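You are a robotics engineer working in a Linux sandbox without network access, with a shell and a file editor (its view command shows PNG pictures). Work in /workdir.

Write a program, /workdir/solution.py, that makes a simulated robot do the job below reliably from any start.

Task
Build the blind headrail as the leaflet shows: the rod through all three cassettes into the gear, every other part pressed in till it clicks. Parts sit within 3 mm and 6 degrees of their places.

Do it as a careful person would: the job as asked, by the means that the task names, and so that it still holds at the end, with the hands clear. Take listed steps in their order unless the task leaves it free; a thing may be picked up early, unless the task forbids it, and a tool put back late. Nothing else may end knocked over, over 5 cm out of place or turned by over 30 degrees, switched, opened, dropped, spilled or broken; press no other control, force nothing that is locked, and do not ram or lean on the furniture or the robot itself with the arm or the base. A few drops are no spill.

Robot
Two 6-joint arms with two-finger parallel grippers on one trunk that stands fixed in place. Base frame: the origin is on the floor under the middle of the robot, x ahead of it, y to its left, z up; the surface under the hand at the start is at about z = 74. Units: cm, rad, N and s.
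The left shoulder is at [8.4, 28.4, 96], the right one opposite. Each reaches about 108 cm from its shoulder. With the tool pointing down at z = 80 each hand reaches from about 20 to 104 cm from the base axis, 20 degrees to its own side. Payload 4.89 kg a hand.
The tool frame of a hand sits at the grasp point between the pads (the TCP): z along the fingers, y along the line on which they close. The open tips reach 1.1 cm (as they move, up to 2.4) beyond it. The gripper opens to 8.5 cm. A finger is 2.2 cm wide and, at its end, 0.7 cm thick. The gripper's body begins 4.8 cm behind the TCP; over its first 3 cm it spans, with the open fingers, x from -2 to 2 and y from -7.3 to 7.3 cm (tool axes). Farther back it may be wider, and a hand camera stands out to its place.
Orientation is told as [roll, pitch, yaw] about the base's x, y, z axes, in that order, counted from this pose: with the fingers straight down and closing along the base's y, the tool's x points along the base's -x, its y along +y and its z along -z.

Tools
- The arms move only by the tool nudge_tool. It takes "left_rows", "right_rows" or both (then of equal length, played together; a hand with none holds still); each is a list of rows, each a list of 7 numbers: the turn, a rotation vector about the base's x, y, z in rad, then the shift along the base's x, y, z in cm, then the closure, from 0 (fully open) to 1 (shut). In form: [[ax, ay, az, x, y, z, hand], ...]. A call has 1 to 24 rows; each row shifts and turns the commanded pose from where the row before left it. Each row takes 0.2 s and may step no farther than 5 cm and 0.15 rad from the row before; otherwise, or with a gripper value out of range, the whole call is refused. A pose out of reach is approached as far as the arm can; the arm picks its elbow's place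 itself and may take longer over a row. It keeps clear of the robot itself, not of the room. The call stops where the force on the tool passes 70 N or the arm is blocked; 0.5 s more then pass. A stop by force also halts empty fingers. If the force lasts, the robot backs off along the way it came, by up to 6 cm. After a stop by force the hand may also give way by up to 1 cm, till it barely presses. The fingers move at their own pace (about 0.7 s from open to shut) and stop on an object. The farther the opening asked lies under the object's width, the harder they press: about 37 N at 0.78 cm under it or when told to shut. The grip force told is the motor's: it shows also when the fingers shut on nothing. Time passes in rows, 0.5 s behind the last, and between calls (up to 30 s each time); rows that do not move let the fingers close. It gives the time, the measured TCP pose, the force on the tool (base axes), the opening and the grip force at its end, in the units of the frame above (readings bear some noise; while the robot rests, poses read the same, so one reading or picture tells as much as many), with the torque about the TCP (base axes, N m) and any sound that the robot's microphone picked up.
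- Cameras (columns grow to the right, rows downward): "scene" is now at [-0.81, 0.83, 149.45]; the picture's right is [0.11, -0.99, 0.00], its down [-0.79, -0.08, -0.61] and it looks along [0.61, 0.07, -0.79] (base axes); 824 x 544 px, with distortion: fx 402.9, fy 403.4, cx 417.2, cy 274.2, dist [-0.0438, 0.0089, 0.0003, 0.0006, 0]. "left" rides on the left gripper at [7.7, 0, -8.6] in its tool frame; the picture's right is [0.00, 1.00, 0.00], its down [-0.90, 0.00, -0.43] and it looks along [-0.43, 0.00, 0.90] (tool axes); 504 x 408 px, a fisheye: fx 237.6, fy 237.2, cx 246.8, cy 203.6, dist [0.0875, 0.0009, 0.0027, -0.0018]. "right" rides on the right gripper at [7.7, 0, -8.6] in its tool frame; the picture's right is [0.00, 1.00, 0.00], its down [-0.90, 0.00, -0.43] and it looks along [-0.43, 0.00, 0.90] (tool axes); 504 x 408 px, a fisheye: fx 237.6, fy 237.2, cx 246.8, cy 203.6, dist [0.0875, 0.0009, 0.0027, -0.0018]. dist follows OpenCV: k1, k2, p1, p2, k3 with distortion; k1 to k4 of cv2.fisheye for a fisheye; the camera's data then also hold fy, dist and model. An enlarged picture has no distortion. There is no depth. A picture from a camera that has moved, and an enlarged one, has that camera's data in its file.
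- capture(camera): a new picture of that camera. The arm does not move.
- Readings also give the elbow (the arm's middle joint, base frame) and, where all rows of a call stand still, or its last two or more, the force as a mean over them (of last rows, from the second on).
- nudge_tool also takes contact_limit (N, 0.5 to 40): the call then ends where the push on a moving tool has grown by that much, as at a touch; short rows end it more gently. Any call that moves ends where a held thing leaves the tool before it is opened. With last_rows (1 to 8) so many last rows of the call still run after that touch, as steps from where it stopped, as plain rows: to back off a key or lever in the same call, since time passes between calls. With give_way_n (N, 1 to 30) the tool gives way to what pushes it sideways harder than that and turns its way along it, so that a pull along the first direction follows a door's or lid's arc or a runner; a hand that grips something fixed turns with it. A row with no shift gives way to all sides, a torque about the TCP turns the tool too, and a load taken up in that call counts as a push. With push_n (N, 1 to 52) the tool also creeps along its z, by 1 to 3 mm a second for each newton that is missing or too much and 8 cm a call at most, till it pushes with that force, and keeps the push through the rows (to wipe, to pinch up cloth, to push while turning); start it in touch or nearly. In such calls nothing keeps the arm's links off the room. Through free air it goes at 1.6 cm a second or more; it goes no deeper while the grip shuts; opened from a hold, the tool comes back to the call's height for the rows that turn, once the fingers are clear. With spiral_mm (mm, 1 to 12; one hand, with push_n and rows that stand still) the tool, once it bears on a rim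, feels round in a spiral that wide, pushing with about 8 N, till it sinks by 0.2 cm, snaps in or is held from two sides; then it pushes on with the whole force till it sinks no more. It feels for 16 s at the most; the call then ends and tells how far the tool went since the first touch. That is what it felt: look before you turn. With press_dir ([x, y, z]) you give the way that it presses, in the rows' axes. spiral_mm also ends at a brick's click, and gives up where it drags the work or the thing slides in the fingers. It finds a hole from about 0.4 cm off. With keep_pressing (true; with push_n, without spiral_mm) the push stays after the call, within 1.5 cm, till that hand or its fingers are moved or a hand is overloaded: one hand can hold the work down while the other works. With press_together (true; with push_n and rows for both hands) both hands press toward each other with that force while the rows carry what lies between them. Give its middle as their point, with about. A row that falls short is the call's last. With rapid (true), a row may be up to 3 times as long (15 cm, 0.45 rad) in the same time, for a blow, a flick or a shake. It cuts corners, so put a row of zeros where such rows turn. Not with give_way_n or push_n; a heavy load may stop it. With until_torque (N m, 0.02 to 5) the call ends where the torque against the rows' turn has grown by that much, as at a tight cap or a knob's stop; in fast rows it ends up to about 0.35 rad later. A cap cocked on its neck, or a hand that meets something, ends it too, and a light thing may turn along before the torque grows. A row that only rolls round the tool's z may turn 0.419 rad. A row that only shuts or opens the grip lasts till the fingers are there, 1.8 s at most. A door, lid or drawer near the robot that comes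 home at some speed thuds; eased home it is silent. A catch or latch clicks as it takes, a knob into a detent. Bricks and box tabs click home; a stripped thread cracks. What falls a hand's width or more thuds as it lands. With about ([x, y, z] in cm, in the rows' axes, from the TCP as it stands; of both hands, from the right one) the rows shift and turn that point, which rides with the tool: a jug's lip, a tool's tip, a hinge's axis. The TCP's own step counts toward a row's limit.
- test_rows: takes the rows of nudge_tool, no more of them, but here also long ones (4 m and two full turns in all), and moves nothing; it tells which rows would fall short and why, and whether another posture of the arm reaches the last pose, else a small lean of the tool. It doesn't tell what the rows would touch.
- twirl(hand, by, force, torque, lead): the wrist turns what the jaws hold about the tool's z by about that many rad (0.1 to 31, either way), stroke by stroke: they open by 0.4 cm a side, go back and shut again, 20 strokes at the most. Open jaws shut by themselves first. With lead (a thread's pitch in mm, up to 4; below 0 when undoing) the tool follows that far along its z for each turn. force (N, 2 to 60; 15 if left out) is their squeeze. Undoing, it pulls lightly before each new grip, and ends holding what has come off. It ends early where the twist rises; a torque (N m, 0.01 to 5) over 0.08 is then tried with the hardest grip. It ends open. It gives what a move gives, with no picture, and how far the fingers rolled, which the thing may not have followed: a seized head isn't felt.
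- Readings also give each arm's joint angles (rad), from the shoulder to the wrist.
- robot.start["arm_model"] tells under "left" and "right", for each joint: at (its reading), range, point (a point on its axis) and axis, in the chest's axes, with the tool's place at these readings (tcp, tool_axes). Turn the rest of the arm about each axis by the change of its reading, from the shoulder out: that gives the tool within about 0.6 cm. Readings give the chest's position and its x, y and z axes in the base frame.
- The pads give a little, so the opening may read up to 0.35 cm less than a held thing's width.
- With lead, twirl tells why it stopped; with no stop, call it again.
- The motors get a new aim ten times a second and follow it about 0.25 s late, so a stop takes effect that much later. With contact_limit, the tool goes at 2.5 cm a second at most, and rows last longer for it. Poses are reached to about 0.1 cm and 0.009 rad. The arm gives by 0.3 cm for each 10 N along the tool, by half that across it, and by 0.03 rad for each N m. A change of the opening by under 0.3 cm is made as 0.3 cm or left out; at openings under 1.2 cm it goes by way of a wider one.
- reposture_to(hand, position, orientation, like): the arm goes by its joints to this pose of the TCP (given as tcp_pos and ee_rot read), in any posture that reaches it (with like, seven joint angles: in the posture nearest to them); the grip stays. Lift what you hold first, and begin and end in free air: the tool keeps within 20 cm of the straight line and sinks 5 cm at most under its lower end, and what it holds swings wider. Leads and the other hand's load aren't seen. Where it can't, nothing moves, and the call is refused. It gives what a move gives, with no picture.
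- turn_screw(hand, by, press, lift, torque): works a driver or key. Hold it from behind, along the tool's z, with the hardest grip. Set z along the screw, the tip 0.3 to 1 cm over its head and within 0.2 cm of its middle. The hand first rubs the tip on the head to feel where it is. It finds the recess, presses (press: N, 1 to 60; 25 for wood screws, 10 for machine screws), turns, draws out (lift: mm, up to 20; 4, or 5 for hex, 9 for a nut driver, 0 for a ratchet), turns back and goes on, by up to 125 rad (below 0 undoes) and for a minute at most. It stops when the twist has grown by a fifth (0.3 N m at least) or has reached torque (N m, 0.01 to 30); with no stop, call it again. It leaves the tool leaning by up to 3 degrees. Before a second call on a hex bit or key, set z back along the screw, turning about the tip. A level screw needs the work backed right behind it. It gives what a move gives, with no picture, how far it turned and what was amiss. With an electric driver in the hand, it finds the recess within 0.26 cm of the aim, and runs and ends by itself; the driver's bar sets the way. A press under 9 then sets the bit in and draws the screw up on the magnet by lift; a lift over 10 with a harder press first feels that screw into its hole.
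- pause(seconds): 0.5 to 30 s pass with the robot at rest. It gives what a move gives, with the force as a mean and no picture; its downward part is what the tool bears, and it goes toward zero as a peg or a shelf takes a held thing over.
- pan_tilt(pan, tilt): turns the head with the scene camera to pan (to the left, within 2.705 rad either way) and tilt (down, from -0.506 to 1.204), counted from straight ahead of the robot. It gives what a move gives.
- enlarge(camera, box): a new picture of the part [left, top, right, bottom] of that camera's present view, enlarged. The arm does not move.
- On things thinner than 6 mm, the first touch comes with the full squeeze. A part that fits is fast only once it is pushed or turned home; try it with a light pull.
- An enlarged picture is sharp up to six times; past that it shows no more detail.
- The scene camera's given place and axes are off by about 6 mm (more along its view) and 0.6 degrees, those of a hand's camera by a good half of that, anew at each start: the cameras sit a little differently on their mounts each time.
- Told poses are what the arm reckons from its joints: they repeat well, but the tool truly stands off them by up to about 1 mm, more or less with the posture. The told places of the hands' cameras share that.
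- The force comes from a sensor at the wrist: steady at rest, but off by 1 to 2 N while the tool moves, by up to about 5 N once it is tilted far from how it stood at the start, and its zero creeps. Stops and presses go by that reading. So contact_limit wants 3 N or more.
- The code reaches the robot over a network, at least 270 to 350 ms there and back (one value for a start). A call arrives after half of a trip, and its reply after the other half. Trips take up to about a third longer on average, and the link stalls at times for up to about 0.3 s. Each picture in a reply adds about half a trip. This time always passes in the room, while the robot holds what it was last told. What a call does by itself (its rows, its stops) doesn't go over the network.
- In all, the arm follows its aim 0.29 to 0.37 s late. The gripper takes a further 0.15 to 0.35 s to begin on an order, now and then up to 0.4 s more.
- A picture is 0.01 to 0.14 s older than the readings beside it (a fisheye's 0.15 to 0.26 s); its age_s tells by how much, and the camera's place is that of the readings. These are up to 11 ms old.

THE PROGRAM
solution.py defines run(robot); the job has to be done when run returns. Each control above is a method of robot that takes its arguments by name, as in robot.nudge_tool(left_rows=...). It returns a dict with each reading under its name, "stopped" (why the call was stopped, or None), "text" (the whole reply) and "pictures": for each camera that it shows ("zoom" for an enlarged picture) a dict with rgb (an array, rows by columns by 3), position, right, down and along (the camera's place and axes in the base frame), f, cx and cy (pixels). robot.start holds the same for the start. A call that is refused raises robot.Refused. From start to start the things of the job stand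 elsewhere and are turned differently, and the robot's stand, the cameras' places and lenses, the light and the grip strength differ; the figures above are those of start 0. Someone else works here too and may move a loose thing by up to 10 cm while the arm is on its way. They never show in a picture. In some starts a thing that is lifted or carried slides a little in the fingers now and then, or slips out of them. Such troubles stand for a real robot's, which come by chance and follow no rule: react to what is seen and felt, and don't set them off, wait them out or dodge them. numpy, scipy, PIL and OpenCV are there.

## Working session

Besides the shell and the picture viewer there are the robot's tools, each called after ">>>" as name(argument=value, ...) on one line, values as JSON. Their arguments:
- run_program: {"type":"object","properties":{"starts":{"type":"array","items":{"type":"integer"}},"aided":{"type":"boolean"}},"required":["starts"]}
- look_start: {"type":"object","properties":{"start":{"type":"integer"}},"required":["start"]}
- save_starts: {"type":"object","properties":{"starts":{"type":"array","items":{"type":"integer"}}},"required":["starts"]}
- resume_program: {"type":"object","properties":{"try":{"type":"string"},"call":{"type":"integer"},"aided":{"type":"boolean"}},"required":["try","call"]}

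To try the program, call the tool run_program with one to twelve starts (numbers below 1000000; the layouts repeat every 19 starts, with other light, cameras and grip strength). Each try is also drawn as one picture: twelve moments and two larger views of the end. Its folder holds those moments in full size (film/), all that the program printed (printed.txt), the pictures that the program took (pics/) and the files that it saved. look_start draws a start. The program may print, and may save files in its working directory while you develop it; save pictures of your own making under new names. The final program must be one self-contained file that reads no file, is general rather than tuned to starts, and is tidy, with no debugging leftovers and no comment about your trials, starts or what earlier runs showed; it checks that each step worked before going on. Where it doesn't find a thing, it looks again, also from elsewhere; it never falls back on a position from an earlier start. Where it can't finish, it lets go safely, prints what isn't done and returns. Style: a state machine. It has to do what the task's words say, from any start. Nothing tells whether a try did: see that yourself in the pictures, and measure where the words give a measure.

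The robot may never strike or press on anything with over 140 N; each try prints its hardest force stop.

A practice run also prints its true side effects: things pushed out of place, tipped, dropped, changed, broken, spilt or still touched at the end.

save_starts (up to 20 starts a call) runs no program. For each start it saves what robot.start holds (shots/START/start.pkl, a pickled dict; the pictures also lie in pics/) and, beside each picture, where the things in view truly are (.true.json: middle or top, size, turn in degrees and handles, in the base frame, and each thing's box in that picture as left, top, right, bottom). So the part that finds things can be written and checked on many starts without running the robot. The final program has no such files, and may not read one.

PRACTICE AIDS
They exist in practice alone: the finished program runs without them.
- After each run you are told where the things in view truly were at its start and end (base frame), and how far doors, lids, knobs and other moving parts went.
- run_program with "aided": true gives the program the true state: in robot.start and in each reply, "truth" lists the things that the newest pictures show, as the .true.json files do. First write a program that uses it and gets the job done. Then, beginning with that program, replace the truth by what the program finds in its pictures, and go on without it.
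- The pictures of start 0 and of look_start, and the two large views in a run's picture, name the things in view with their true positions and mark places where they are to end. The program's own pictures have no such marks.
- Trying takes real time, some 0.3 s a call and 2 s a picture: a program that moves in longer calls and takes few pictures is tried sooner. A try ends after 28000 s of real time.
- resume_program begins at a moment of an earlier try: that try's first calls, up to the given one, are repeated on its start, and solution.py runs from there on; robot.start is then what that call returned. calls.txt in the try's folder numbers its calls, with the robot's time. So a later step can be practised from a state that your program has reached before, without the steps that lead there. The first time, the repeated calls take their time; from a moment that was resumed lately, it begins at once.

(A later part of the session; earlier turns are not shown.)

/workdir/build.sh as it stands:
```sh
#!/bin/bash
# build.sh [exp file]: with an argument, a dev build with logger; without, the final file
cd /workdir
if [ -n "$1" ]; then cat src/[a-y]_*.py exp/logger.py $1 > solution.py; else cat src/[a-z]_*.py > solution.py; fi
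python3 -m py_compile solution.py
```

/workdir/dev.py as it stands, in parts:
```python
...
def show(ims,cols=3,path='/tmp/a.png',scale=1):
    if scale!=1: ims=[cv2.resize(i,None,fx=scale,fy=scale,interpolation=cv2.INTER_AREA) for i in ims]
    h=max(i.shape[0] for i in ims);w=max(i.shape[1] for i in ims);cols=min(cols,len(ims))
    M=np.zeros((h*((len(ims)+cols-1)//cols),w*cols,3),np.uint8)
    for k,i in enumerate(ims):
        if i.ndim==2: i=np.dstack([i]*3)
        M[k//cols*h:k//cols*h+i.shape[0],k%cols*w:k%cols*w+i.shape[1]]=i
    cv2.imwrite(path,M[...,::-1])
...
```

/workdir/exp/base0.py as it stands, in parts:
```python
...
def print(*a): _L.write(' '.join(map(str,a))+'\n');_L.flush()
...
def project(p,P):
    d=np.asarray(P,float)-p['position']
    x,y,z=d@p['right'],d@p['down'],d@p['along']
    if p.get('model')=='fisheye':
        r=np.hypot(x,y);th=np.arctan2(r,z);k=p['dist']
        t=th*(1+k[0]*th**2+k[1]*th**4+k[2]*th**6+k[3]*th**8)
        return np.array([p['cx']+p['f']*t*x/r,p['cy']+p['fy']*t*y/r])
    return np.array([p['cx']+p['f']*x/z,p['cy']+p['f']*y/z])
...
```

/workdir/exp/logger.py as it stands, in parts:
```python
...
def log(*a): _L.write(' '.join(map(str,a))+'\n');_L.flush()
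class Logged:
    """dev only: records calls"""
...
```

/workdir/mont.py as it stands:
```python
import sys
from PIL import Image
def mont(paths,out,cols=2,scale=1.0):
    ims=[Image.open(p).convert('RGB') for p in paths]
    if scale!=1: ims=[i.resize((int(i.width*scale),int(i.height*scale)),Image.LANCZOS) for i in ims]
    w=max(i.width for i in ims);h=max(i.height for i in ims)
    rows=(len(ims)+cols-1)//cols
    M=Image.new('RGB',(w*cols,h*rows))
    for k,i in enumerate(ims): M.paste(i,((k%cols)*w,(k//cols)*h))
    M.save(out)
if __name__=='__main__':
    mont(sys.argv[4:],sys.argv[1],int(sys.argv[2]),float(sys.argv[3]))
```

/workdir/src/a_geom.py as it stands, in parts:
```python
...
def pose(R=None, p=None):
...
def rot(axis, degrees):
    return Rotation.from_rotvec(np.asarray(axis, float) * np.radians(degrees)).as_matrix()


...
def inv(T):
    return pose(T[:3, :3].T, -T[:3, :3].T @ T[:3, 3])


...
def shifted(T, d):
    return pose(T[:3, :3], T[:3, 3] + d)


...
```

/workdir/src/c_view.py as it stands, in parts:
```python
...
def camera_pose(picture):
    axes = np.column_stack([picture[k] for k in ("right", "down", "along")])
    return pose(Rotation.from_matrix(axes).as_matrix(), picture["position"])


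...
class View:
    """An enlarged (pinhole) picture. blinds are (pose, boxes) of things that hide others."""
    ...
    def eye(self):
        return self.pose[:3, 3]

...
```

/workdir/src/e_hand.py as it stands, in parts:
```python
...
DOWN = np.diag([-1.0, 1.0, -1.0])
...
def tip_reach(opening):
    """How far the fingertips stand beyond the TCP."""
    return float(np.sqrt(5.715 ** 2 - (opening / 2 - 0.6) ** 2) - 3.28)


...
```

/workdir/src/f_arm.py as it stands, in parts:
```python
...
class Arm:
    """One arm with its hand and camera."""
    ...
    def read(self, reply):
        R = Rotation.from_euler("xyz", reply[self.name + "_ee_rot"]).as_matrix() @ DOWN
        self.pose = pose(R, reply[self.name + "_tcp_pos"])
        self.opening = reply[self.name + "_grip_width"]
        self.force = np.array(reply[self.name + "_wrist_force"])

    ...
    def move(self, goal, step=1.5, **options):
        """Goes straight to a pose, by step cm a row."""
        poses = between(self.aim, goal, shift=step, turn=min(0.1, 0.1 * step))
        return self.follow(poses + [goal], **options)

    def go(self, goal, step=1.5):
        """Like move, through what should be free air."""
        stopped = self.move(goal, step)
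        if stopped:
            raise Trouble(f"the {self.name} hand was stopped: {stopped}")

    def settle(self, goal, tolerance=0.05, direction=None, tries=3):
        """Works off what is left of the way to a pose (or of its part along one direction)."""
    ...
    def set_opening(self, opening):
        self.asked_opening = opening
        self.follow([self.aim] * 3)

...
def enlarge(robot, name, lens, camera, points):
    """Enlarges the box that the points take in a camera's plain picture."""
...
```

```bash
cd /workdir && cat runs/012_start1/out.txt | cut -c1-700; python3 mont.py /tmp/a.png 2 1 runs/012_start1/pics/*zoom.png
```

```text
   [1] t=66.8 l 7 {'contact_limit': 4} [56.26, 25.77, 83.98] [0.0, 0.002, -1.568] F [0.6, -1.1, 1.2] w 3.39 37.7 stopped in row 7 (left hand): the force on the tool changed by as much as was asked; the commanded pose now lies on the row's line, as far along as the tool got ["stopped in row 7 (left hand): the force on the tool changed by as much as was asked; the commanded pose now lies on the row's line, as far along as the tool got"]
   [2] t=73.4 l 8 {'push_n': 12, 'spiral_mm': 3} [56.07, 25.96, 81.13] [-0.002, -0.002, -1.567] F [1.0, -0.8, 1.2] w 3.39 37.7 stopped in row 8 (left hand): it sank and bears again, or is held from two sides; the commanded pose is now the measured one ['the left tool went since the first touch: [-0.18, 0.21, -2.84]', 'stopped in row 8 (left hand): it sank and bears again, or is held from two sides; the commanded pose is now the measured one']
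   [3] enlarge {'camera': 'left', 'box': [182, 159, 320, 316]} 
   [4] enlarge {'camera': 'scene', 'box': [290, 240, 400, 310]} 
[{'name': 'winder gear', 'centre': [56.1, 25.8, 77.6], 'size': [3.5, 3.4, 4.6], 'yaw': -89.0, 'tilt': 1, 'foot_top_z': [75.2, 79.9]}]
   [5] t=76.2 l 4  [56.08, 25.97, 81.12] [-0.002, -0.002, -1.569] F [0.3, -0.8, 5.2] w 3.39 38.0  
   [6] t=78.0 l 4  [56.08, 25.97, 81.11] [-0.002, -0.004, -1.569] F [-0.9, -0.2, 10.1] w 3.39 36.9  
   [7] t=79.7 l 4  [56.09, 25.97, 81.1] [-0.002, -0.004, -1.569] F [-2.2, 0.2, 15.3] w 3.39 37.4  
   [8] t=81.5 l 4  [56.1, 26.0, 81.07] [-0.002, -0.004, -1.571] F [-3.0, 0.9, 19.2] w 3.39 37.1  
   [9] t=83.3 l 4  [56.12, 26.13, 80.95] [-0.002, 0.001, -1.569] F [-4.0, 3.5, 23.0] w 3.39 37.2  
   [10] t=85.0 l 4  [56.14, 26.14, 80.92] [-0.002, 0.005, -1.569] F [-5.7, 6.1, 27.2] w 3.39 37.9  
   [11] t=86.9 l 4  [56.13, 26.17, 80.9] [0.003, 0.009, -1.567] F [-4.5, 6.8, 31.4] w 3.39 38.2  
   [12] t=88.7 l 4  [56.14, 26.19, 80.88] [0.003, 0.009, -1.567] F [-4.6, 6.7, 33.6] w 3.39 37.7  
   [13] t=90.5 l 4  [56.16, 26.25, 80.82] [0.003, 0.016, -1.567] F [-5.8, 9.1, 38.7] w 3.39 37.3  
   [14] t=92.3 l 4  [56.17, 26.27, 80.59] [0.002, 0.016, -1.567] F [-6.5, 8.2, 38.3] w 3.39 37.5  
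   [15] enlarge {'camera': 'left', 'box': [178, 167, 320, 327]} 
   [16] t=95.8 l 3  [56.24, 26.26, 80.66] [0.003, 0.015, -1.569] F [0.9, -0.7, -1.3] w 4.99 0.0  
   [17] t=97.8 l 5  [56.11, 25.96, 83.99] [-0.002, -0.002, -1.569] F [0.6, -0.4, -0.8] w 4.99 0.2  
   [18] enlarge {'camera': 'scene', 'box': [290, 240, 400, 310]} 
[{'name': 'winder gear', 'centre': [56.3, 25.9, 77.6], 'size': [3.5, 3.4, 4.6], 'yaw': -90.0, 'tilt': 6, 'foot_top_z': [75.1, 80.0]}, {'name': 'headrail channel', 'centre': [56.3, 8.0, 76.6], 'size': [36.0, 3.4, 3.4], 'yaw': -90.0, 'tilt': 0, 'foot_top_z': [74.9, 78.3]}]
```

View /tmp/a.png

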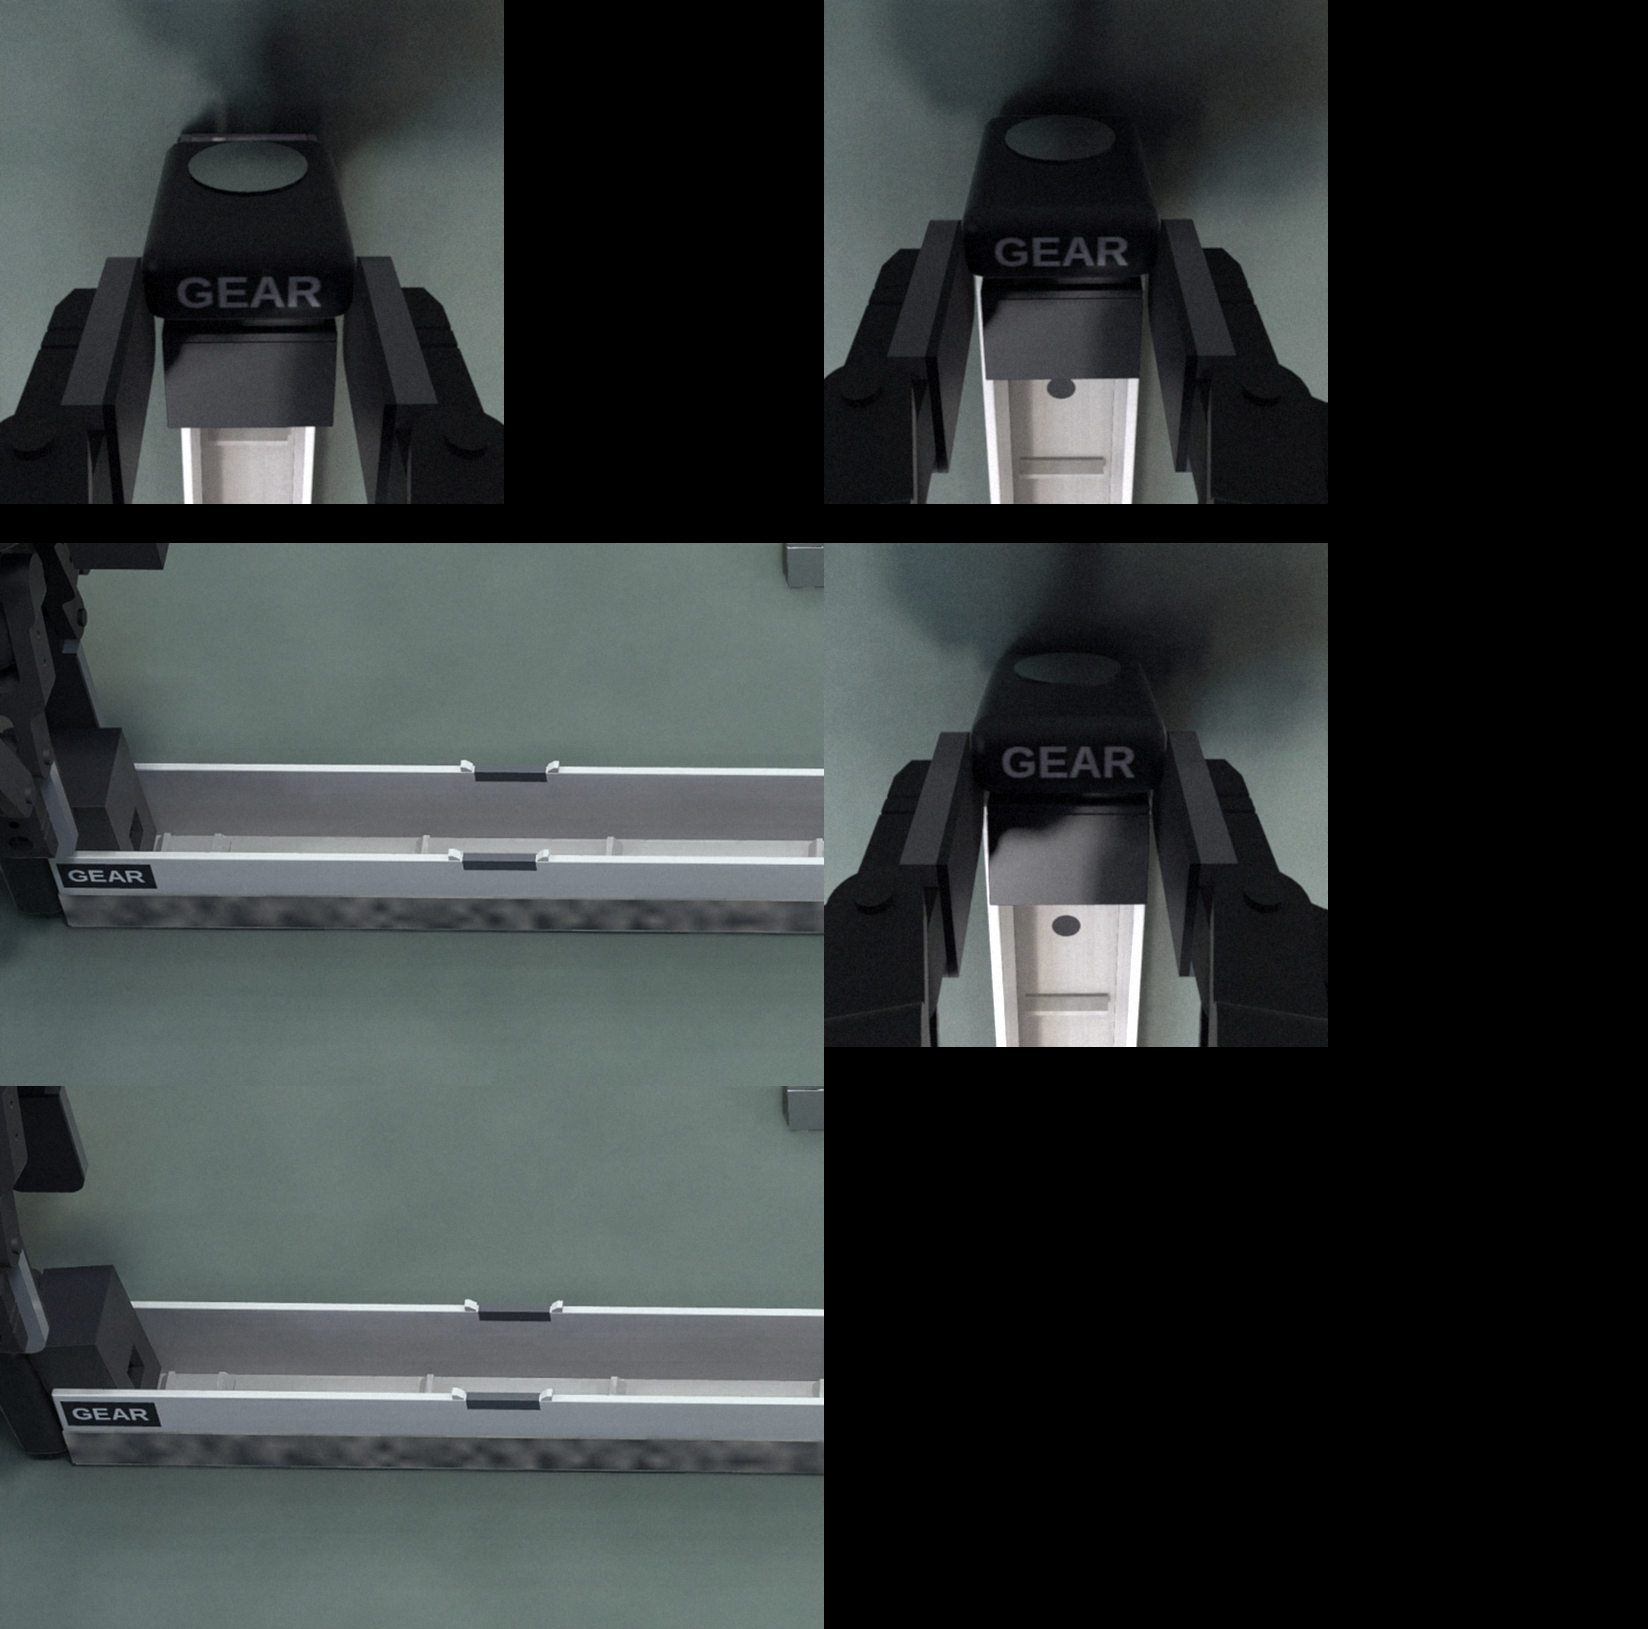

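```bash
cd /workdir && python3 - <<'E'
exec(open('dev.py').read())
L=pickle.load(open('runs/007_start1/log.pkl','rb'))
print([(i,e.get('tag')) for i,e in enumerate(L)])
ims=[]
for e in L:
    if e.get('tag')=='chend':
        im=np.asarray(e['pic']['rgb'])[...,:3];ims.append(im)
show(ims,3,scale=1.3)
E
```

```text
[(0, 'ch'), (1, 'ch'), (2, 'ch'), (3, 'ch'), (4, 'ch'), (5, 'ch'), (6, 'ch'), (7, 'ch'), (8, 'ch'), (9, 'ch'), (10, 'chend'), (11, 'chend'), (12, 'lug'), (13, 'rodend'), (14, 'rodend'), (15, 'clip'), (16, 'clip'), (17, 'cas'), (18, 'cas'), (19, 'cas'), (20, 'cas'), (21, 'rodend'), (22, 'rodend'), (23, 'plug')]
```

View /tmp/a.png

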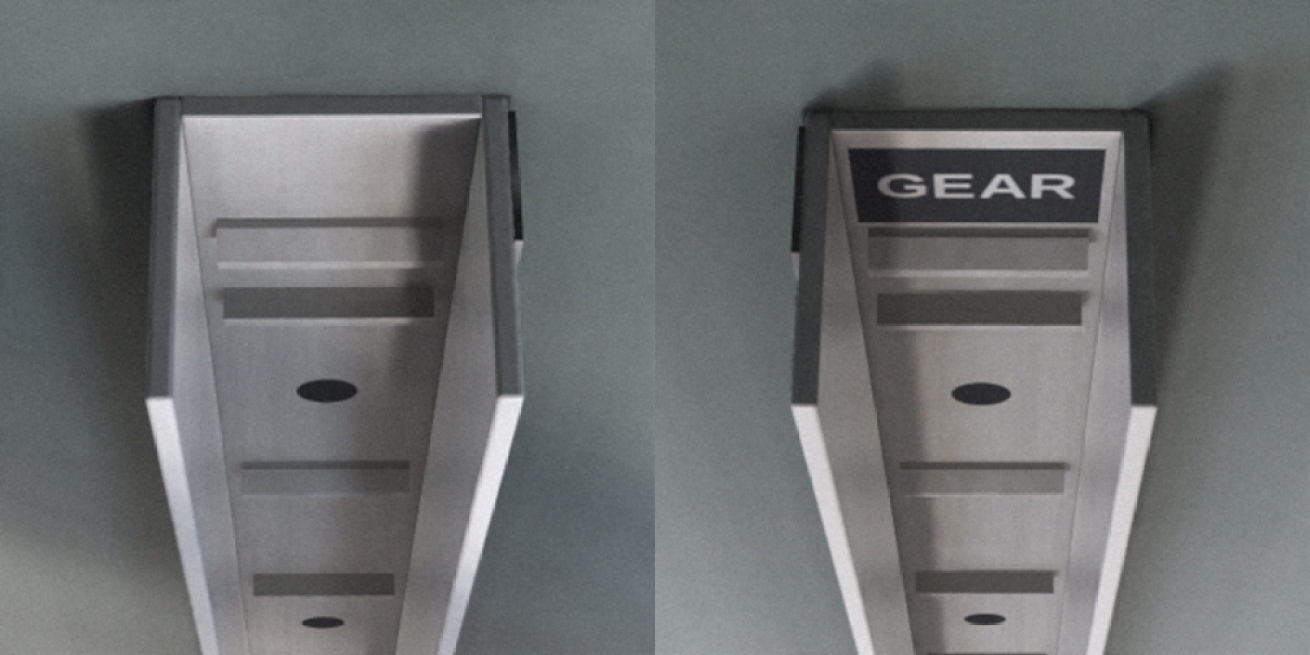

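```bash
cd /workdir && cat > exp/e2.py <<'E'
def run(robot):
    s0=_pk.load(open('/workdir/runs/011_start1/calls.pkl','rb'))
    st={**s0,**{k:v for k,v in robot.start.items() if k!='pictures'}}
    robot=Logged(robot);robot.start=st
    L=Arm(robot,'left');L.mount=inv(pose(Rotation.from_euler("xyz",s0['left_ee_rot']).as_matrix()@DOWN,s0['left_tcp_pos']))@camera_pose(L.lens)
    L.asked_opening=0
    def tr():
        robot.enlarge(camera='scene',box=[290,240,400,310])
        log([(t['name'],t['centre'],t['yaw'],t['tilt'],t['foot_top_z']) for t in robot.truth if 'gear' in t['name']or 'chan' in t['name']])
    S=pose(rot(Z,-90),[56.25,25.75,77.45])
    tr()
    R=L.aim[:3,:3]
    for dx,dy in ((0,.3),(-.1,.3),(.1,.3),(-.2,.3),(.2,.3)):
        H=pose(R,[56.25+dx,25.77+dy,84.3]);L.go(H);L.settle(H,.03,X)
        s=L.move(shifted(L.aim,-1*Z),.1,contact_limit=4)
        log('try',dx,dy,s)
        if L.pose[2,3]<83.7: break
    L.move(shifted(L.aim,-1*Z),.15,contact_limit=4)
    tr()
    L.move(shifted(L.aim,-.25*Y),.05,contact_limit=4)
    tr()
    L.move(shifted(L.aim,-2*Z),.1,contact_limit=4)
    tr()
    L.set_opening(5)
    L.go(shifted(L.aim,4*Z))
    tr()
    L.set_opening(0)
    P=pose(R,[56.25,7.95+16.9,79.85+tip_reach(0)+.5])
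    L.go(shifted(P,Z));L.go(P)
    L.move(shifted(P,-1*Z),.1,contact_limit=4)
    for k in range(12):
        L.move(shifted(L.aim,-.15*Z),.1)
        if L.clicks: break
    tr()
    L.go(shifted(L.aim,5*Z))
    tr()
E
./build.sh exp/e2.py
```

```text
(no output)
```

>>> resume_program(try="011_start1", call=35, aided=true)

```text
start 1: the program ran to its end; ended at 119 s after 34 calls; force stops 0; side effects: none; picture: runs/013_start1/film.png
truly, at the start (base frame, cm): drive rod middle [45.8, 5.0, 76.3], turned -90.0 degrees; winder gear middle [50.3, 41.7, 76.5], turned 94.0 degrees; cord cassette middle [43.3, -33.8, 76.3], turned -97.0 degrees; cord cassette middle [56.8, -27.4, 76.3], turned 68.0 degrees; cord cassette middle [67.8, -4.0, 76.3], turned 11.0 degrees; end plug middle [83.7, -27.4, 74.9], turned 13.0 degrees; mounting clip middle [69.9, 5.6, 75.2], turned -87.0 degrees; mounting clip middle [42.6, 23.3, 75.7], turned 14.0 degrees; headrail channel middle [56.3, 8.0, 76.6], turned -90.0 degrees; headrail work board middle [55.3, 2.0, 75.0], turned -90.0 degrees
truly, at the end (base frame, cm): drive rod middle [45.8, 5.0, 76.3], turned -90.0 degrees; winder gear middle [56.4, 25.9, 77.5], turned -90.0 degrees; cord cassette middle [43.3, -33.8, 76.3], turned -97.0 degrees; cord cassette middle [56.8, -27.4, 76.3], turned 68.0 degrees; cord cassette middle [67.8, -4.0, 76.3], turned 11.0 degrees; end plug middle [83.7, -27.4, 74.9], turned 13.0 degrees; mounting clip middle [69.9, 5.6, 75.2], turned -87.0 degrees; mounting clip middle [42.6, 23.3, 75.7], turned 14.0 degrees; headrail channel middle [56.3, 8.2, 76.6], turned -90.0 degrees; headrail work board middle [55.3, 2.0, 75.0], turned -90.0 degrees; headrail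 leaflet middle [92.9, -1.1, 87.3], turned -91.0 degrees
```

```bash
cd /workdir && sed -E 's/stopped in row ([0-9]+) \(left hand\): the force on the tool changed[^\[]*(\[.*)?/TOUCH \1/' runs/013_start1/out.txt | cut -c1-400
```

```text
   [1] enlarge {'camera': 'scene', 'box': [290, 240, 400, 310]} 
[('winder gear', [56.3, 25.7, 80.7], -89.0, 0, [78.3, 83.0]), ('headrail channel', [56.3, 8.0, 76.6], -90.0, 0, [74.9, 78.3])]
   [2] t=66.5 l 2  [56.22, 26.09, 84.31] [0.0, 0.002, -1.567] F [0.4, -0.8, -0.3] w 3.39 37.3  
   [3] t=67.9 l 2  [56.22, 26.09, 84.31] [0.0, 0.002, -1.567] F [0.2, -1.3, -0.5] w 3.39 37.3  
   [4] t=69.2 l 2  [56.32, 26.07, 84.3] [0.0, 0.002, -1.567] F [-0.4, -0.3, -0.8] w 3.39 37.3  
   [5] t=70.6 l 2  [56.21, 26.08, 84.3] [0.002, 0.002, -1.567] F [0.0, -0.7, -0.5] w 3.39 37.6  
   [6] t=74.0 l 12 {'contact_limit': 4} [56.27, 26.08, 83.3] [0.0, 0.002, -1.567] F [1.4, -0.8, -0.5] w 3.39 36.9  
try 0 0.3 None
   [7] t=76.6 l 8 {'contact_limit': 4} [56.28, 26.08, 82.4] [0.002, 0.002, -1.567] F [1.7, -0.9, -0.6] w 3.39 37.2  
   [8] enlarge {'camera': 'scene', 'box': [290, 240, 400, 310]} 
[('winder gear', [56.3, 26.0, 78.8], -89.0, 0, [76.5, 81.1]), ('headrail channel', [56.3, 8.0, 76.6], -90.0, 0, [74.9, 78.3])]
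   [9] t=79.5 l 7 {'contact_limit': 4} [56.3, 25.79, 82.38] [0.0, 0.002, -1.567] F [0.5, 0.2, -0.1] w 3.39 37.6  
   [10] enlarge {'camera': 'scene', 'box': [290, 240, 400, 310]} 
[('winder gear', [56.4, 25.7, 78.8], -89.0, 0, [76.5, 81.1]), ('headrail channel', [56.3, 8.0, 76.6], -90.0, 0, [74.9, 78.3])]
   [11] t=83.9 l 22 {'contact_limit': 4} [56.23, 25.8, 81.15] [0.002, 0.002, -1.567] F [0.7, -1.1, 0.8] w 3.39 37.4 TOUCH 15
   [12] enlarge {'camera': 'scene', 'box': [290, 240, 400, 310]} 
[('winder gear', [56.3, 25.7, 77.6], -89.0, 0, [75.3, 79.9]), ('headrail channel', [56.3, 8.0, 76.6], -90.0, 0, [74.9, 78.3])]
   [13] t=86.4 l 3  [56.23, 25.8, 81.15] [0.0, 0.002, -1.567] F [0.5, -1.0, -0.3] w 4.99 0.1  
   [14] t=88.2 l 4  [56.24, 25.79, 85.17] [0.002, 0.002, -1.567] F [0.7, -0.8, -1.5] w 4.99 0.0  
   [15] enlarge {'camera': 'scene', 'box': [290, 240, 400, 310]} 
[('winder gear', [56.3, 25.9, 77.6], -90.0, 6, [75.1, 80.0]), ('headrail channel', [56.3, 8.0, 76.6], -90.0, 0, [74.9, 78.3])]
   [16] t=90.9 l 3  [56.24, 25.79, 85.16] [0.002, 0.002, -1.567] F [0.8, -0.6, -1.6] w 0.0 30.5  
   [17] t=92.5 l 3  [56.28, 24.81, 83.75] [0.0, 0.002, -1.567] F [0.9, -0.7, 0.4] w 0.0 30.9  
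   [18] t=93.8 l 2  [56.23, 24.8, 82.77] [0.0, 0.002, -1.567] F [0.4, -0.2, 0.0] w 0.0 30.7  
   [19] t=96.3 l 12 {'contact_limit': 4} [56.3, 24.78, 82.37] [0.0, 0.0, -1.567] F [0.3, -1.5, 1.7] w 0.0 30.3 TOUCH 8
   [20] t=97.9 l 3  [56.31, 24.83, 82.37] [0.002, 0.0, -1.567] F [0.0, -2.6, 4.4] w 0.0 30.5  
   [21] t=99.6 l 3  [56.32, 24.75, 82.34] [0.002, -0.002, -1.566] F [-0.2, -3.0, 6.2] w 0.0 30.5  
   [22] t=101.2 l 3  [56.3, 24.72, 82.29] [0.0, -0.004, -1.566] F [-1.5, -3.3, 9.4] w 0.0 30.0  
   [23] t=102.8 l 3  [56.3, 24.68, 82.26] [0.002, -0.004, -1.566] F [-2.5, -4.2, 13.9] w 0.0 28.1  
   [24] t=104.3 l 3  [56.31, 24.68, 82.25] [0.002, -0.007, -1.567] F [-2.7, -5.6, 16.6] w 0.0 28.3  
   [25] t=105.9 l 3  [56.32, 24.63, 82.24] [0.003, -0.007, -1.567] F [-1.1, -6.6, 18.9] w 0.0 27.9  
   [26] t=107.5 l 3  [56.33, 24.61, 82.22] [0.005, -0.007, -1.567] F [-1.7, -6.6, 23.2] w 0.0 27.9  
   [27] t=109.1 l 3  [56.34, 24.58, 82.21] [0.005, -0.009, -1.567] F [-2.1, -6.7, 25.7] w 0.0 28.3  
   [28] t=110.7 l 3  [56.34, 24.55, 82.21] [0.007, -0.007, -1.567] F [-3.1, -6.6, 30.9] w 0.0 27.9  
   [29] t=112.2 l 3  [56.33, 24.54, 82.11] [0.005, -0.007, -1.567] F [-3.8, -9.3, 31.6] w 0.0 28.2  ['heard: snap']
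   [30] t=113.8 l 3  [56.34, 24.55, 82.1] [0.007, -0.005, -1.567] F [-4.6, -7.6, 36.5] w 0.0 27.8  
   [31] t=115.4 l 3  [56.35, 24.56, 82.1] [0.007, -0.005, -1.567] F [-5.9, -7.5, 41.1] w 0.0 27.7  
   [32] enlarge {'camera': 'scene', 'box': [290, 240, 400, 310]} 
[('winder gear', [56.4, 25.9, 77.4], -90.0, 1, [75.1, 79.8]), ('headrail channel', [56.3, 8.1, 76.6], -90.0, 0, [74.9, 78.3])]
   [33] t=117.9 l 5  [56.22, 24.88, 85.43] [0.002, 0.001, -1.567] F [0.7, -1.1, -0.6] w 0.0 30.6  
   [34] enlarge {'camera': 'scene', 'box': [290, 240, 400, 310]} 
[('winder gear', [56.4, 25.9, 77.5], -90.0, 0, [75.2, 79.8]), ('headrail channel', [56.3, 8.2, 76.6], -90.0, 0, [74.9, 78.3])]
```

```bash
cd /workdir
cat > data.py <<'E'
def survey(n):
    p=[d for d in glob.glob('/workdir/runs/0*_start%d'%n) if d.split('/')[-1][:3] in('008','009','010')][0]
    L=pickle.load(open(p+'/log.pkl','rb'))
    return [e['pic'] for e in L],L[0]['start']
E
python3 - <<'E'
exec(open('dev.py').read());exec(open('data.py').read())
ims=[]
for n in range(19):
    pics,tr=survey(n)
    V=[View(p,np.eye(4)) for p in pics[1:]]
    for t in tr:
        if 'clip' in t['name'] or 'gear' in t['name']:
            c=np.array(t['centre'])
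            v=max(V,key=lambda v:np.minimum(v.project(c),v.size-v.project(c)).min())
            u=v.project(c);ims.append(cv2.getRectSubPix(np.ascontiguousarray(v.rgb),(150,150),tuple(map(float,u))))
print(len(ims),pics[0]['rgb'].shape,pics[1]['rgb'].shape)
show(ims,12)
E
```

```text
57 (543, 824, 3) (543, 824, 3)
```

View /tmp/a.png

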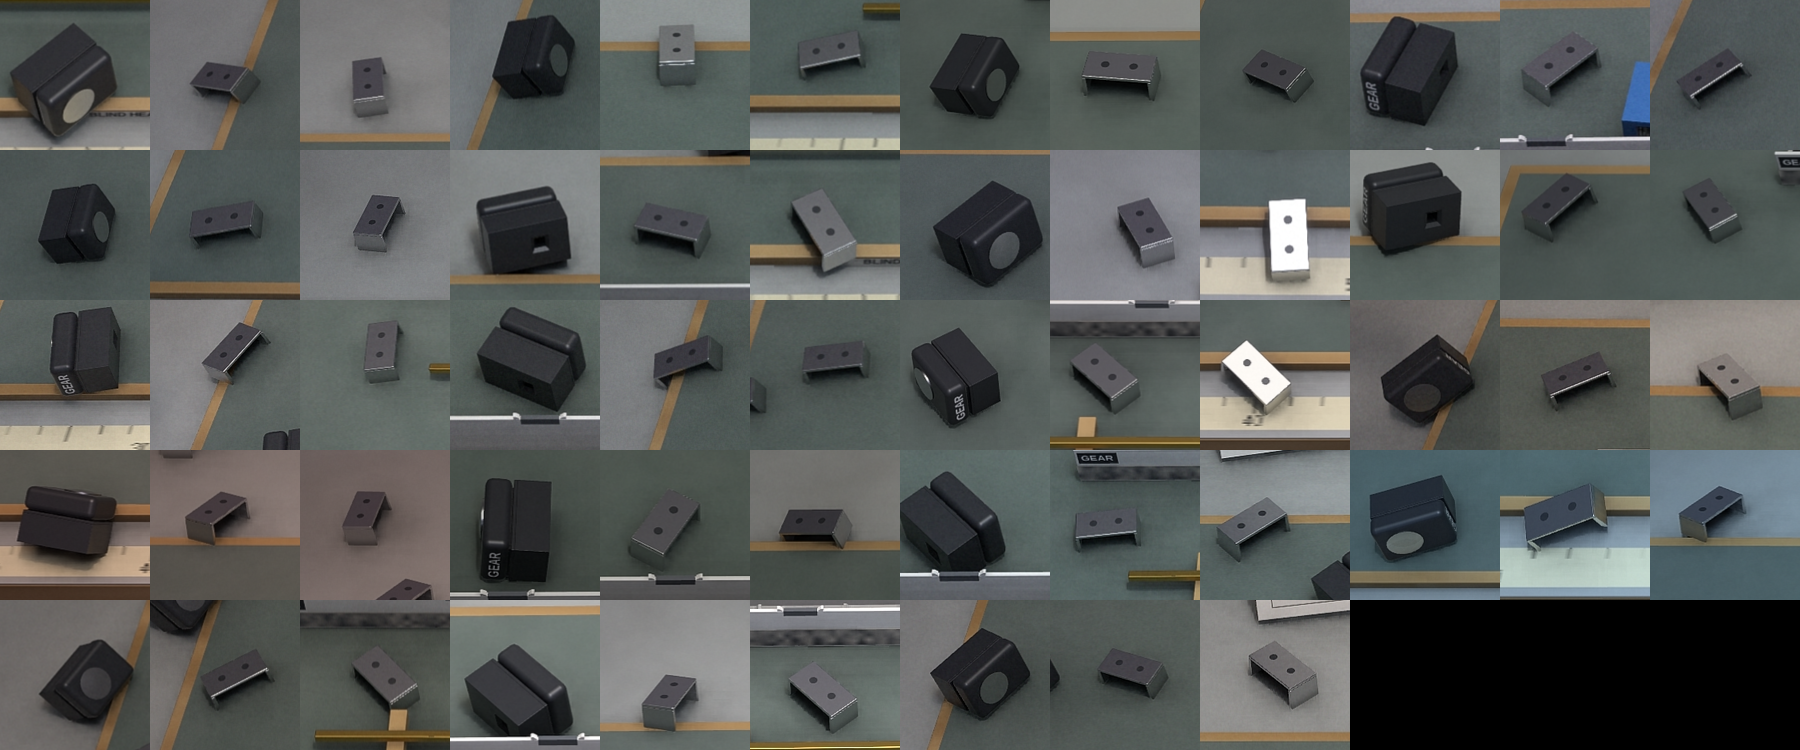

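```bash
cd /workdir && cat /tmp/e.py; ls /tmp/*.py; python3 - <<'E'
exec(open('dev.py').read());exec(open('data.py').read())
L=pickle.load(open('runs/007_start1/log.pkl','rb'))
ims=[np.asarray(e['pic']['rgb'])[...,:3] for e in L if e['tag'] in('lug','clip','cas','plug')]+[np.asarray(L[i]['pic']['rgb'])[...,:3] for i in (0,4,6,13)]
show(ims,4,scale=.9)
pics,tr=survey(1)
print(tr)
E
```

```text
exec(open('/workdir/dev.py').read())
L=pickle.load(open('runs/007_start1/log.pkl','rb'))
V=[View(e['pic'],np.eye(4)) for e in L if e['tag'] in('ch','chend')]
def chan(q):
    L2,W,t,H,F,d0,d1,d2,r=q
    s=Shape(0.2)
    for sg in(-1,1):
        lo,hi=sorted((sg*W/2,sg*(W/2-t)))
        s.boxes.append(((-L2,lo,0),(L2,hi,H)))
    s.boxes.append(((-L2,-W/2,0),(L2,W/2,F)))
    for sg in(-1,1):
        for y in (W/2,W/2-t):
            for a,b in((-1,-7/18),(-3/18,3/18),(7/18,1)):
                n=int((b-a)*90);P=np.column_stack([np.linspace(a,b,n)*L2,np.full(n,sg*y),np.full(n,H)]);s.add(P,X,Z,Z)
        for e in(-1,1):
            n=3;s.add(np.column_stack([np.full(n,e*L2),sg*(W/2-t*np.array([.35,.5,.65])),np.full(n,H)]),Y,Z,Z)
            for y in (W/2,W/2-t):
                n=10;s.add(np.column_stack([np.full(n,e*L2),np.full(n,sg*y),np.linspace(.5,H-.3,n)]),Z,e*X,e*X)
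    for e in(-1,1):
        n=12;s.add(np.column_stack([np.full(n,e*L2),np.linspace(-1.2,1.2,n),np.full(n,F)]),Y,Z,Z)
        s.add(np.column_stack([np.full(n,e*L2),np.linspace(-1.5,1.5,n),np.full(n,0)]),Y,e*X,e*X)
    for d in(d0,d1,d2):
        tt=np.linspace(0,2*np.pi,24,False)[:,None];s.add(np.array([d,0,F])+r*(np.cos(tt)*X+np.sin(tt)*Y),np.cos(tt)*Y-np.sin(tt)*X,Z,Z)
    return s
q=np.array([18,3.4,.22,3.1,.2,-11.2,0,11.2,.37])
T0=pose(rot(Z,-90),[56.3,8,74.9])
ims=[]
def coarse(v,s,T,R):
    P,uv,n=v.edges(s,T,R)
    g=np.arange(-R,R+1,1.0)
    c=evidence(v.contrast(uv,n,np.arange(-2*R,2*R+1.)))
    du,dv=np.meshgrid(g,g)
    k=np.rint(du[...,None]*n[:,0]+dv[...,None]*n[:,1]).astype(int)+2*R
    sc=c[np.arange(len(uv)),k].mean(-1)
    i=np.unravel_index(sc.argmax(),sc.shape)
    d=np.array([du[i],dv[i]])/v.scale(apply(T,P.mean(0)))
    return shifted(T,v.pose[:3,:2]@d)
x=np.r_[np.zeros(6),np.zeros(6),q]
for it in range(4):
    q=x[12:];s=chan(q);T=T0@twist(x[:6]);M=[]
    for v in V:
        v.pose=v.told@twist(x[6:12])
        Tv=coarse(v,s,T,20) if it==0 else T
        Tv=refine([v],s,Tv,[.3,.3,.3,.01,.01,.01],reaches=(.15,.1,.08))
        m=match(v,s,Tv,.1 if it<2 else .06)
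        idx=np.array([np.argmin(np.linalg.norm(s.samples[:,:3]-p,axis=1)) for p in m.points])
        M.append((m,idx))
    def res(x):
        s=chan(x[12:]);T=T0@twist(x[:6]);r=[]
        for m,idx in M:
            m.points=s.samples[idx,:3];r.append(m.misses(T,m.view.told@twist(x[6:12]))*np.sqrt(m.weights))
        return np.concatenate(r+[x[:6]/[.5,.5,.1,.001,.001,.01],x[6:12]/[.3,.3,.3,.005,.005,.005]])
    r=least_squares(res,x,loss='soft_l1',x_scale=np.r_[[.1]*3,[.01]*3,[.1]*3,[.01]*3,[.1]*9]);x=r.x
    print(x[:6],x[6:12],x[12:],np.median(np.abs(r.fun)))
s=chan(x[12:]);T=T0@twist(x[:6])
for v in V:
    v.pose=v.told@twist(x[6:12])
    Tv=refine([v],s,T,[.3,.3,.003,.0001,.0001,.01],reaches=(.15,.1,.08));P,_,_=v.edges(s,T);c=P.mean(0)
    print(apply(Tv,c)-apply(T,c),rotvec(inv(T)@Tv),support([v],s,T))
pickle.dump((x,T),open('/tmp/cal.pkl','wb'))

def rect(v,T,z,x0,x1,k=60):
    xs,ys=np.meshgrid(np.arange(x0,x1,1/k),np.arange(-2,2,1/k))
    im=sample(v.rgb,v.project(apply(T,np.dstack([xs,ys,np.full_like(xs,z)])))).copy()
    for t in np.arange(np.ceil(x0),x1,.5):
        u=int(round((t-x0)*k));cv2.line(im,(u,0),(u,12),(255,0,0))
        if t%1==0:cv2.putText(im,str(int(t)),(u-8,26),0,.4,(255,255,0))
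    return im
H,F=x[15],x[16]
show([rect(V[0],T,F,-19,-9),rect(V[8],T,F,9,19),rect(V[4],T,F,-10,0),rect(V[4],T,H,-10,0),rect(V[6],T,H,0,10),rect(V[6],T,F,0,10),rect(V[1],T,F,-19,-9),rect(V[2],T,F,-19,-9)],2)
/tmp/e.py
/tmp/g.py
[{'name': 'drive rod', 'centre': [45.8, 5.0, 76.3], 'size': [33.2, 0.5, 0.5], 'yaw': -90.0, 'tilt': 0, 'foot_top_z': [76.1, 76.6]}, {'name': 'winder gear', 'centre': [50.3, 41.7, 76.5], 'size': [3.5, 3.4, 4.6], 'yaw': 94.0, 'tilt': 90, 'foot_top_z': [74.6, 78.5]}, {'name': 'cord cassette', 'centre': [43.3, -33.8, 76.3], 'size': [5.2, 2.8, 4.2], 'yaw': -97.0, 'tilt': 90, 'foot_top_z': [74.9, 77.7]}, {'name': 'cord cassette', 'centre': [56.8, -27.4, 76.3], 'size': [5.2, 2.8, 4.2], 'yaw': 68.0, 'tilt': 90, 'foot_top_z': [74.9, 77.7]}, {'name': 'cord cassette', 'centre': [67.8, -4.0, 76.3], 'size': [5.2, 2.8, 4.2], 'yaw': 11.0, 'tilt': 90, 'foot_top_z': [74.9, 77.7]}, {'name': 'end plug', 'centre': [83.7, -27.4, 74.9], 'size': [1.8, 2.8, 4.4], 'yaw': 13.0, 'tilt': 90, 'foot_top_z': [74.0, 75.8]}, {'name': 'mounting clip', 'centre': [69.9, 5.6, 75.2], 'size': [2.0, 4.0, 1.6], 'yaw': -87.0, 'tilt': 13, 'foot_top_z': [74.0, 76.5]}, {'name': 'mounting clip', 'centre': [42.6, 23.3, 75.7], 'size': [2.0, 4.0, 1.6], 'yaw': 14.0, 'tilt': 0, 'foot_top_z': [74.9, 76.5]}, {'name': 'headrail channel', 'centre': [56.3, 8.0, 76.6], 'size': [36.0, 3.4, 3.4], 'yaw': -90.0, 'tilt': 0, 'foot_top_z': [74.9, 78.3]}, {'name': 'headrail work board', 'centre': [55.3, 2.0, 75.0], 'size': [86.0, 32.0, 2.1], 'yaw': -90.0, 'tilt': 0, 'foot_top_z': [74.0, 76.1]}]
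```

View /tmp/a.png

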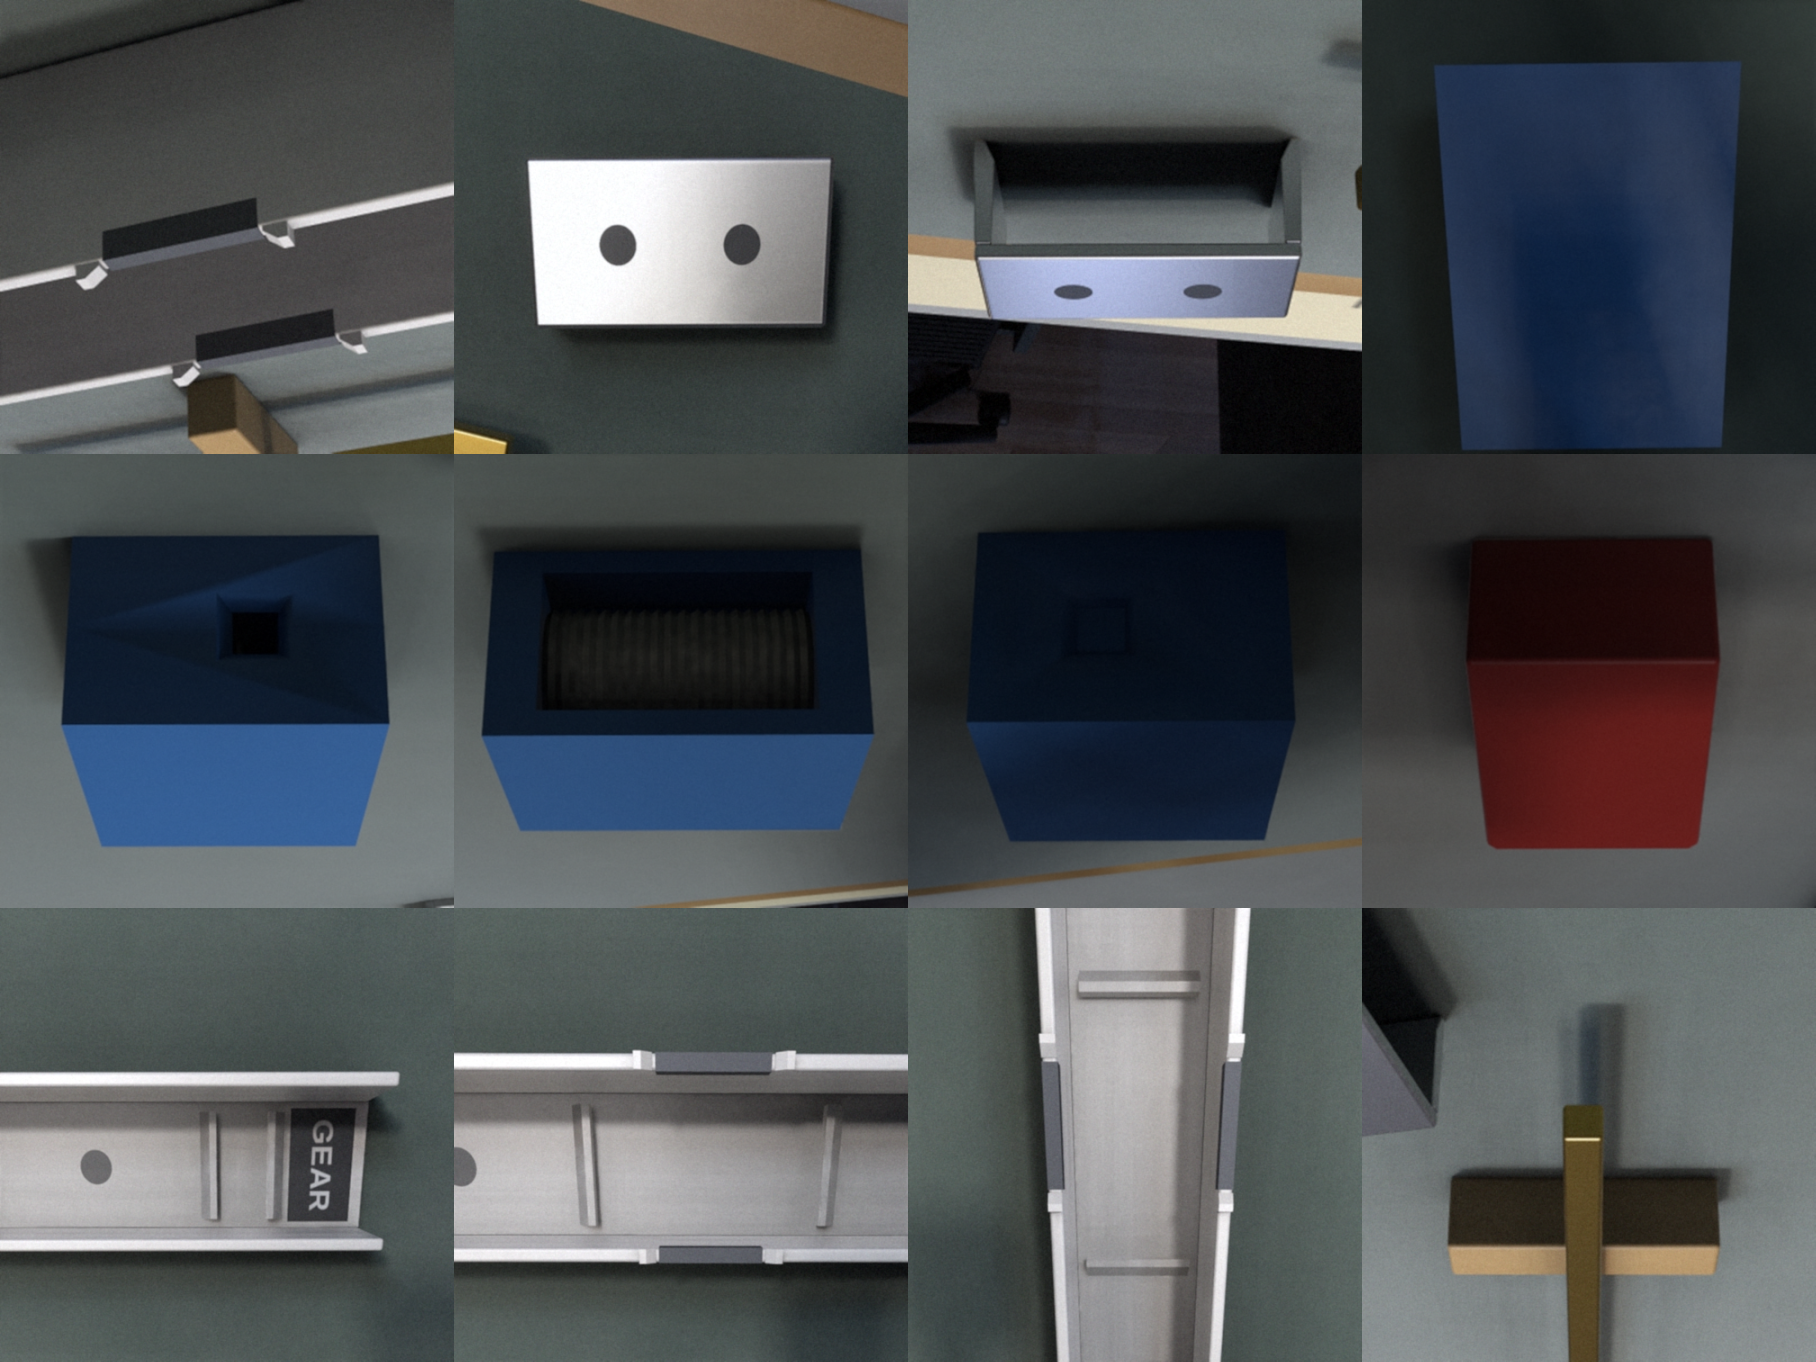

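```bash
cd /workdir && cat /tmp/g.py | head -40; python3 - <<'E'
exec(open('dev.py').read());exec(open('data.py').read())
ims=[]
for n in (0,3,7,12,14,15):
    pics,tr=survey(n)
    ims.append(np.asarray(pics[0]['rgb'])[...,:3])
show(ims,2,scale=1)
E
```

```text
exec(open('/workdir/dev.py').read())
ims=[]
for s in (3,5,13,17):
    d=pickle.load(open(f'shots/{s}/start.pkl','rb'));p=d['pictures']['scene'];C=camera_pose(p)
    ys,xs=np.meshgrid(np.arange(130,-130,-1/3),np.arange(150,10,-1/3))
    q=apply(inv(C),np.dstack([xs,ys,np.full_like(xs,74)])).reshape(-1,3)
    uv=cv2.projectPoints(q,np.zeros(3),np.zeros(3),np.array([[p['f'],0,p['cx']],[0,p['fy'],p['cy']],[0,0,1]]),p['dist'])[0].reshape(xs.shape+(2,))
    im=np.clip(sample(p['rgb'],uv)*1.5,0,255).astype(np.uint8)
    for y in range(-120,121,20): u=(130-y)*3;cv2.line(im,(u,0),(u,420),(255,0,0));cv2.putText(im,str(y),(u+2,12),0,.4,(255,255,0))
    for x in range(20,141,20): u=(150-x)*3;cv2.line(im,(0,u),(780,u),(255,0,0));cv2.putText(im,str(x),(2,u-2),0,.4,(255,255,0))
    ims.append(im)
show(ims,2)
for s in range(19):
    d=pickle.load(open(f'shots/{s}/start.pkl','rb'))
    lf=[t for c in('scene','left','right') for t in json.load(open(f'shots/{s}/pics/000_{c}.true.json'))['things'] if 'leaflet' in t['name']]
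    b=[t for t in json.load(open(f'shots/{s}/pics/000_scene.true.json'))['things'] if 'board' in t['name']][0]
    print(s,b['centre'],(lf[0]['centre'],lf[0]['yaw']) if lf else None,d['left_tcp_pos'],d['right_tcp_pos'],d['left_ee_rot'],d['head pan, tilt'],d['pictures']['scene']['f'])
```

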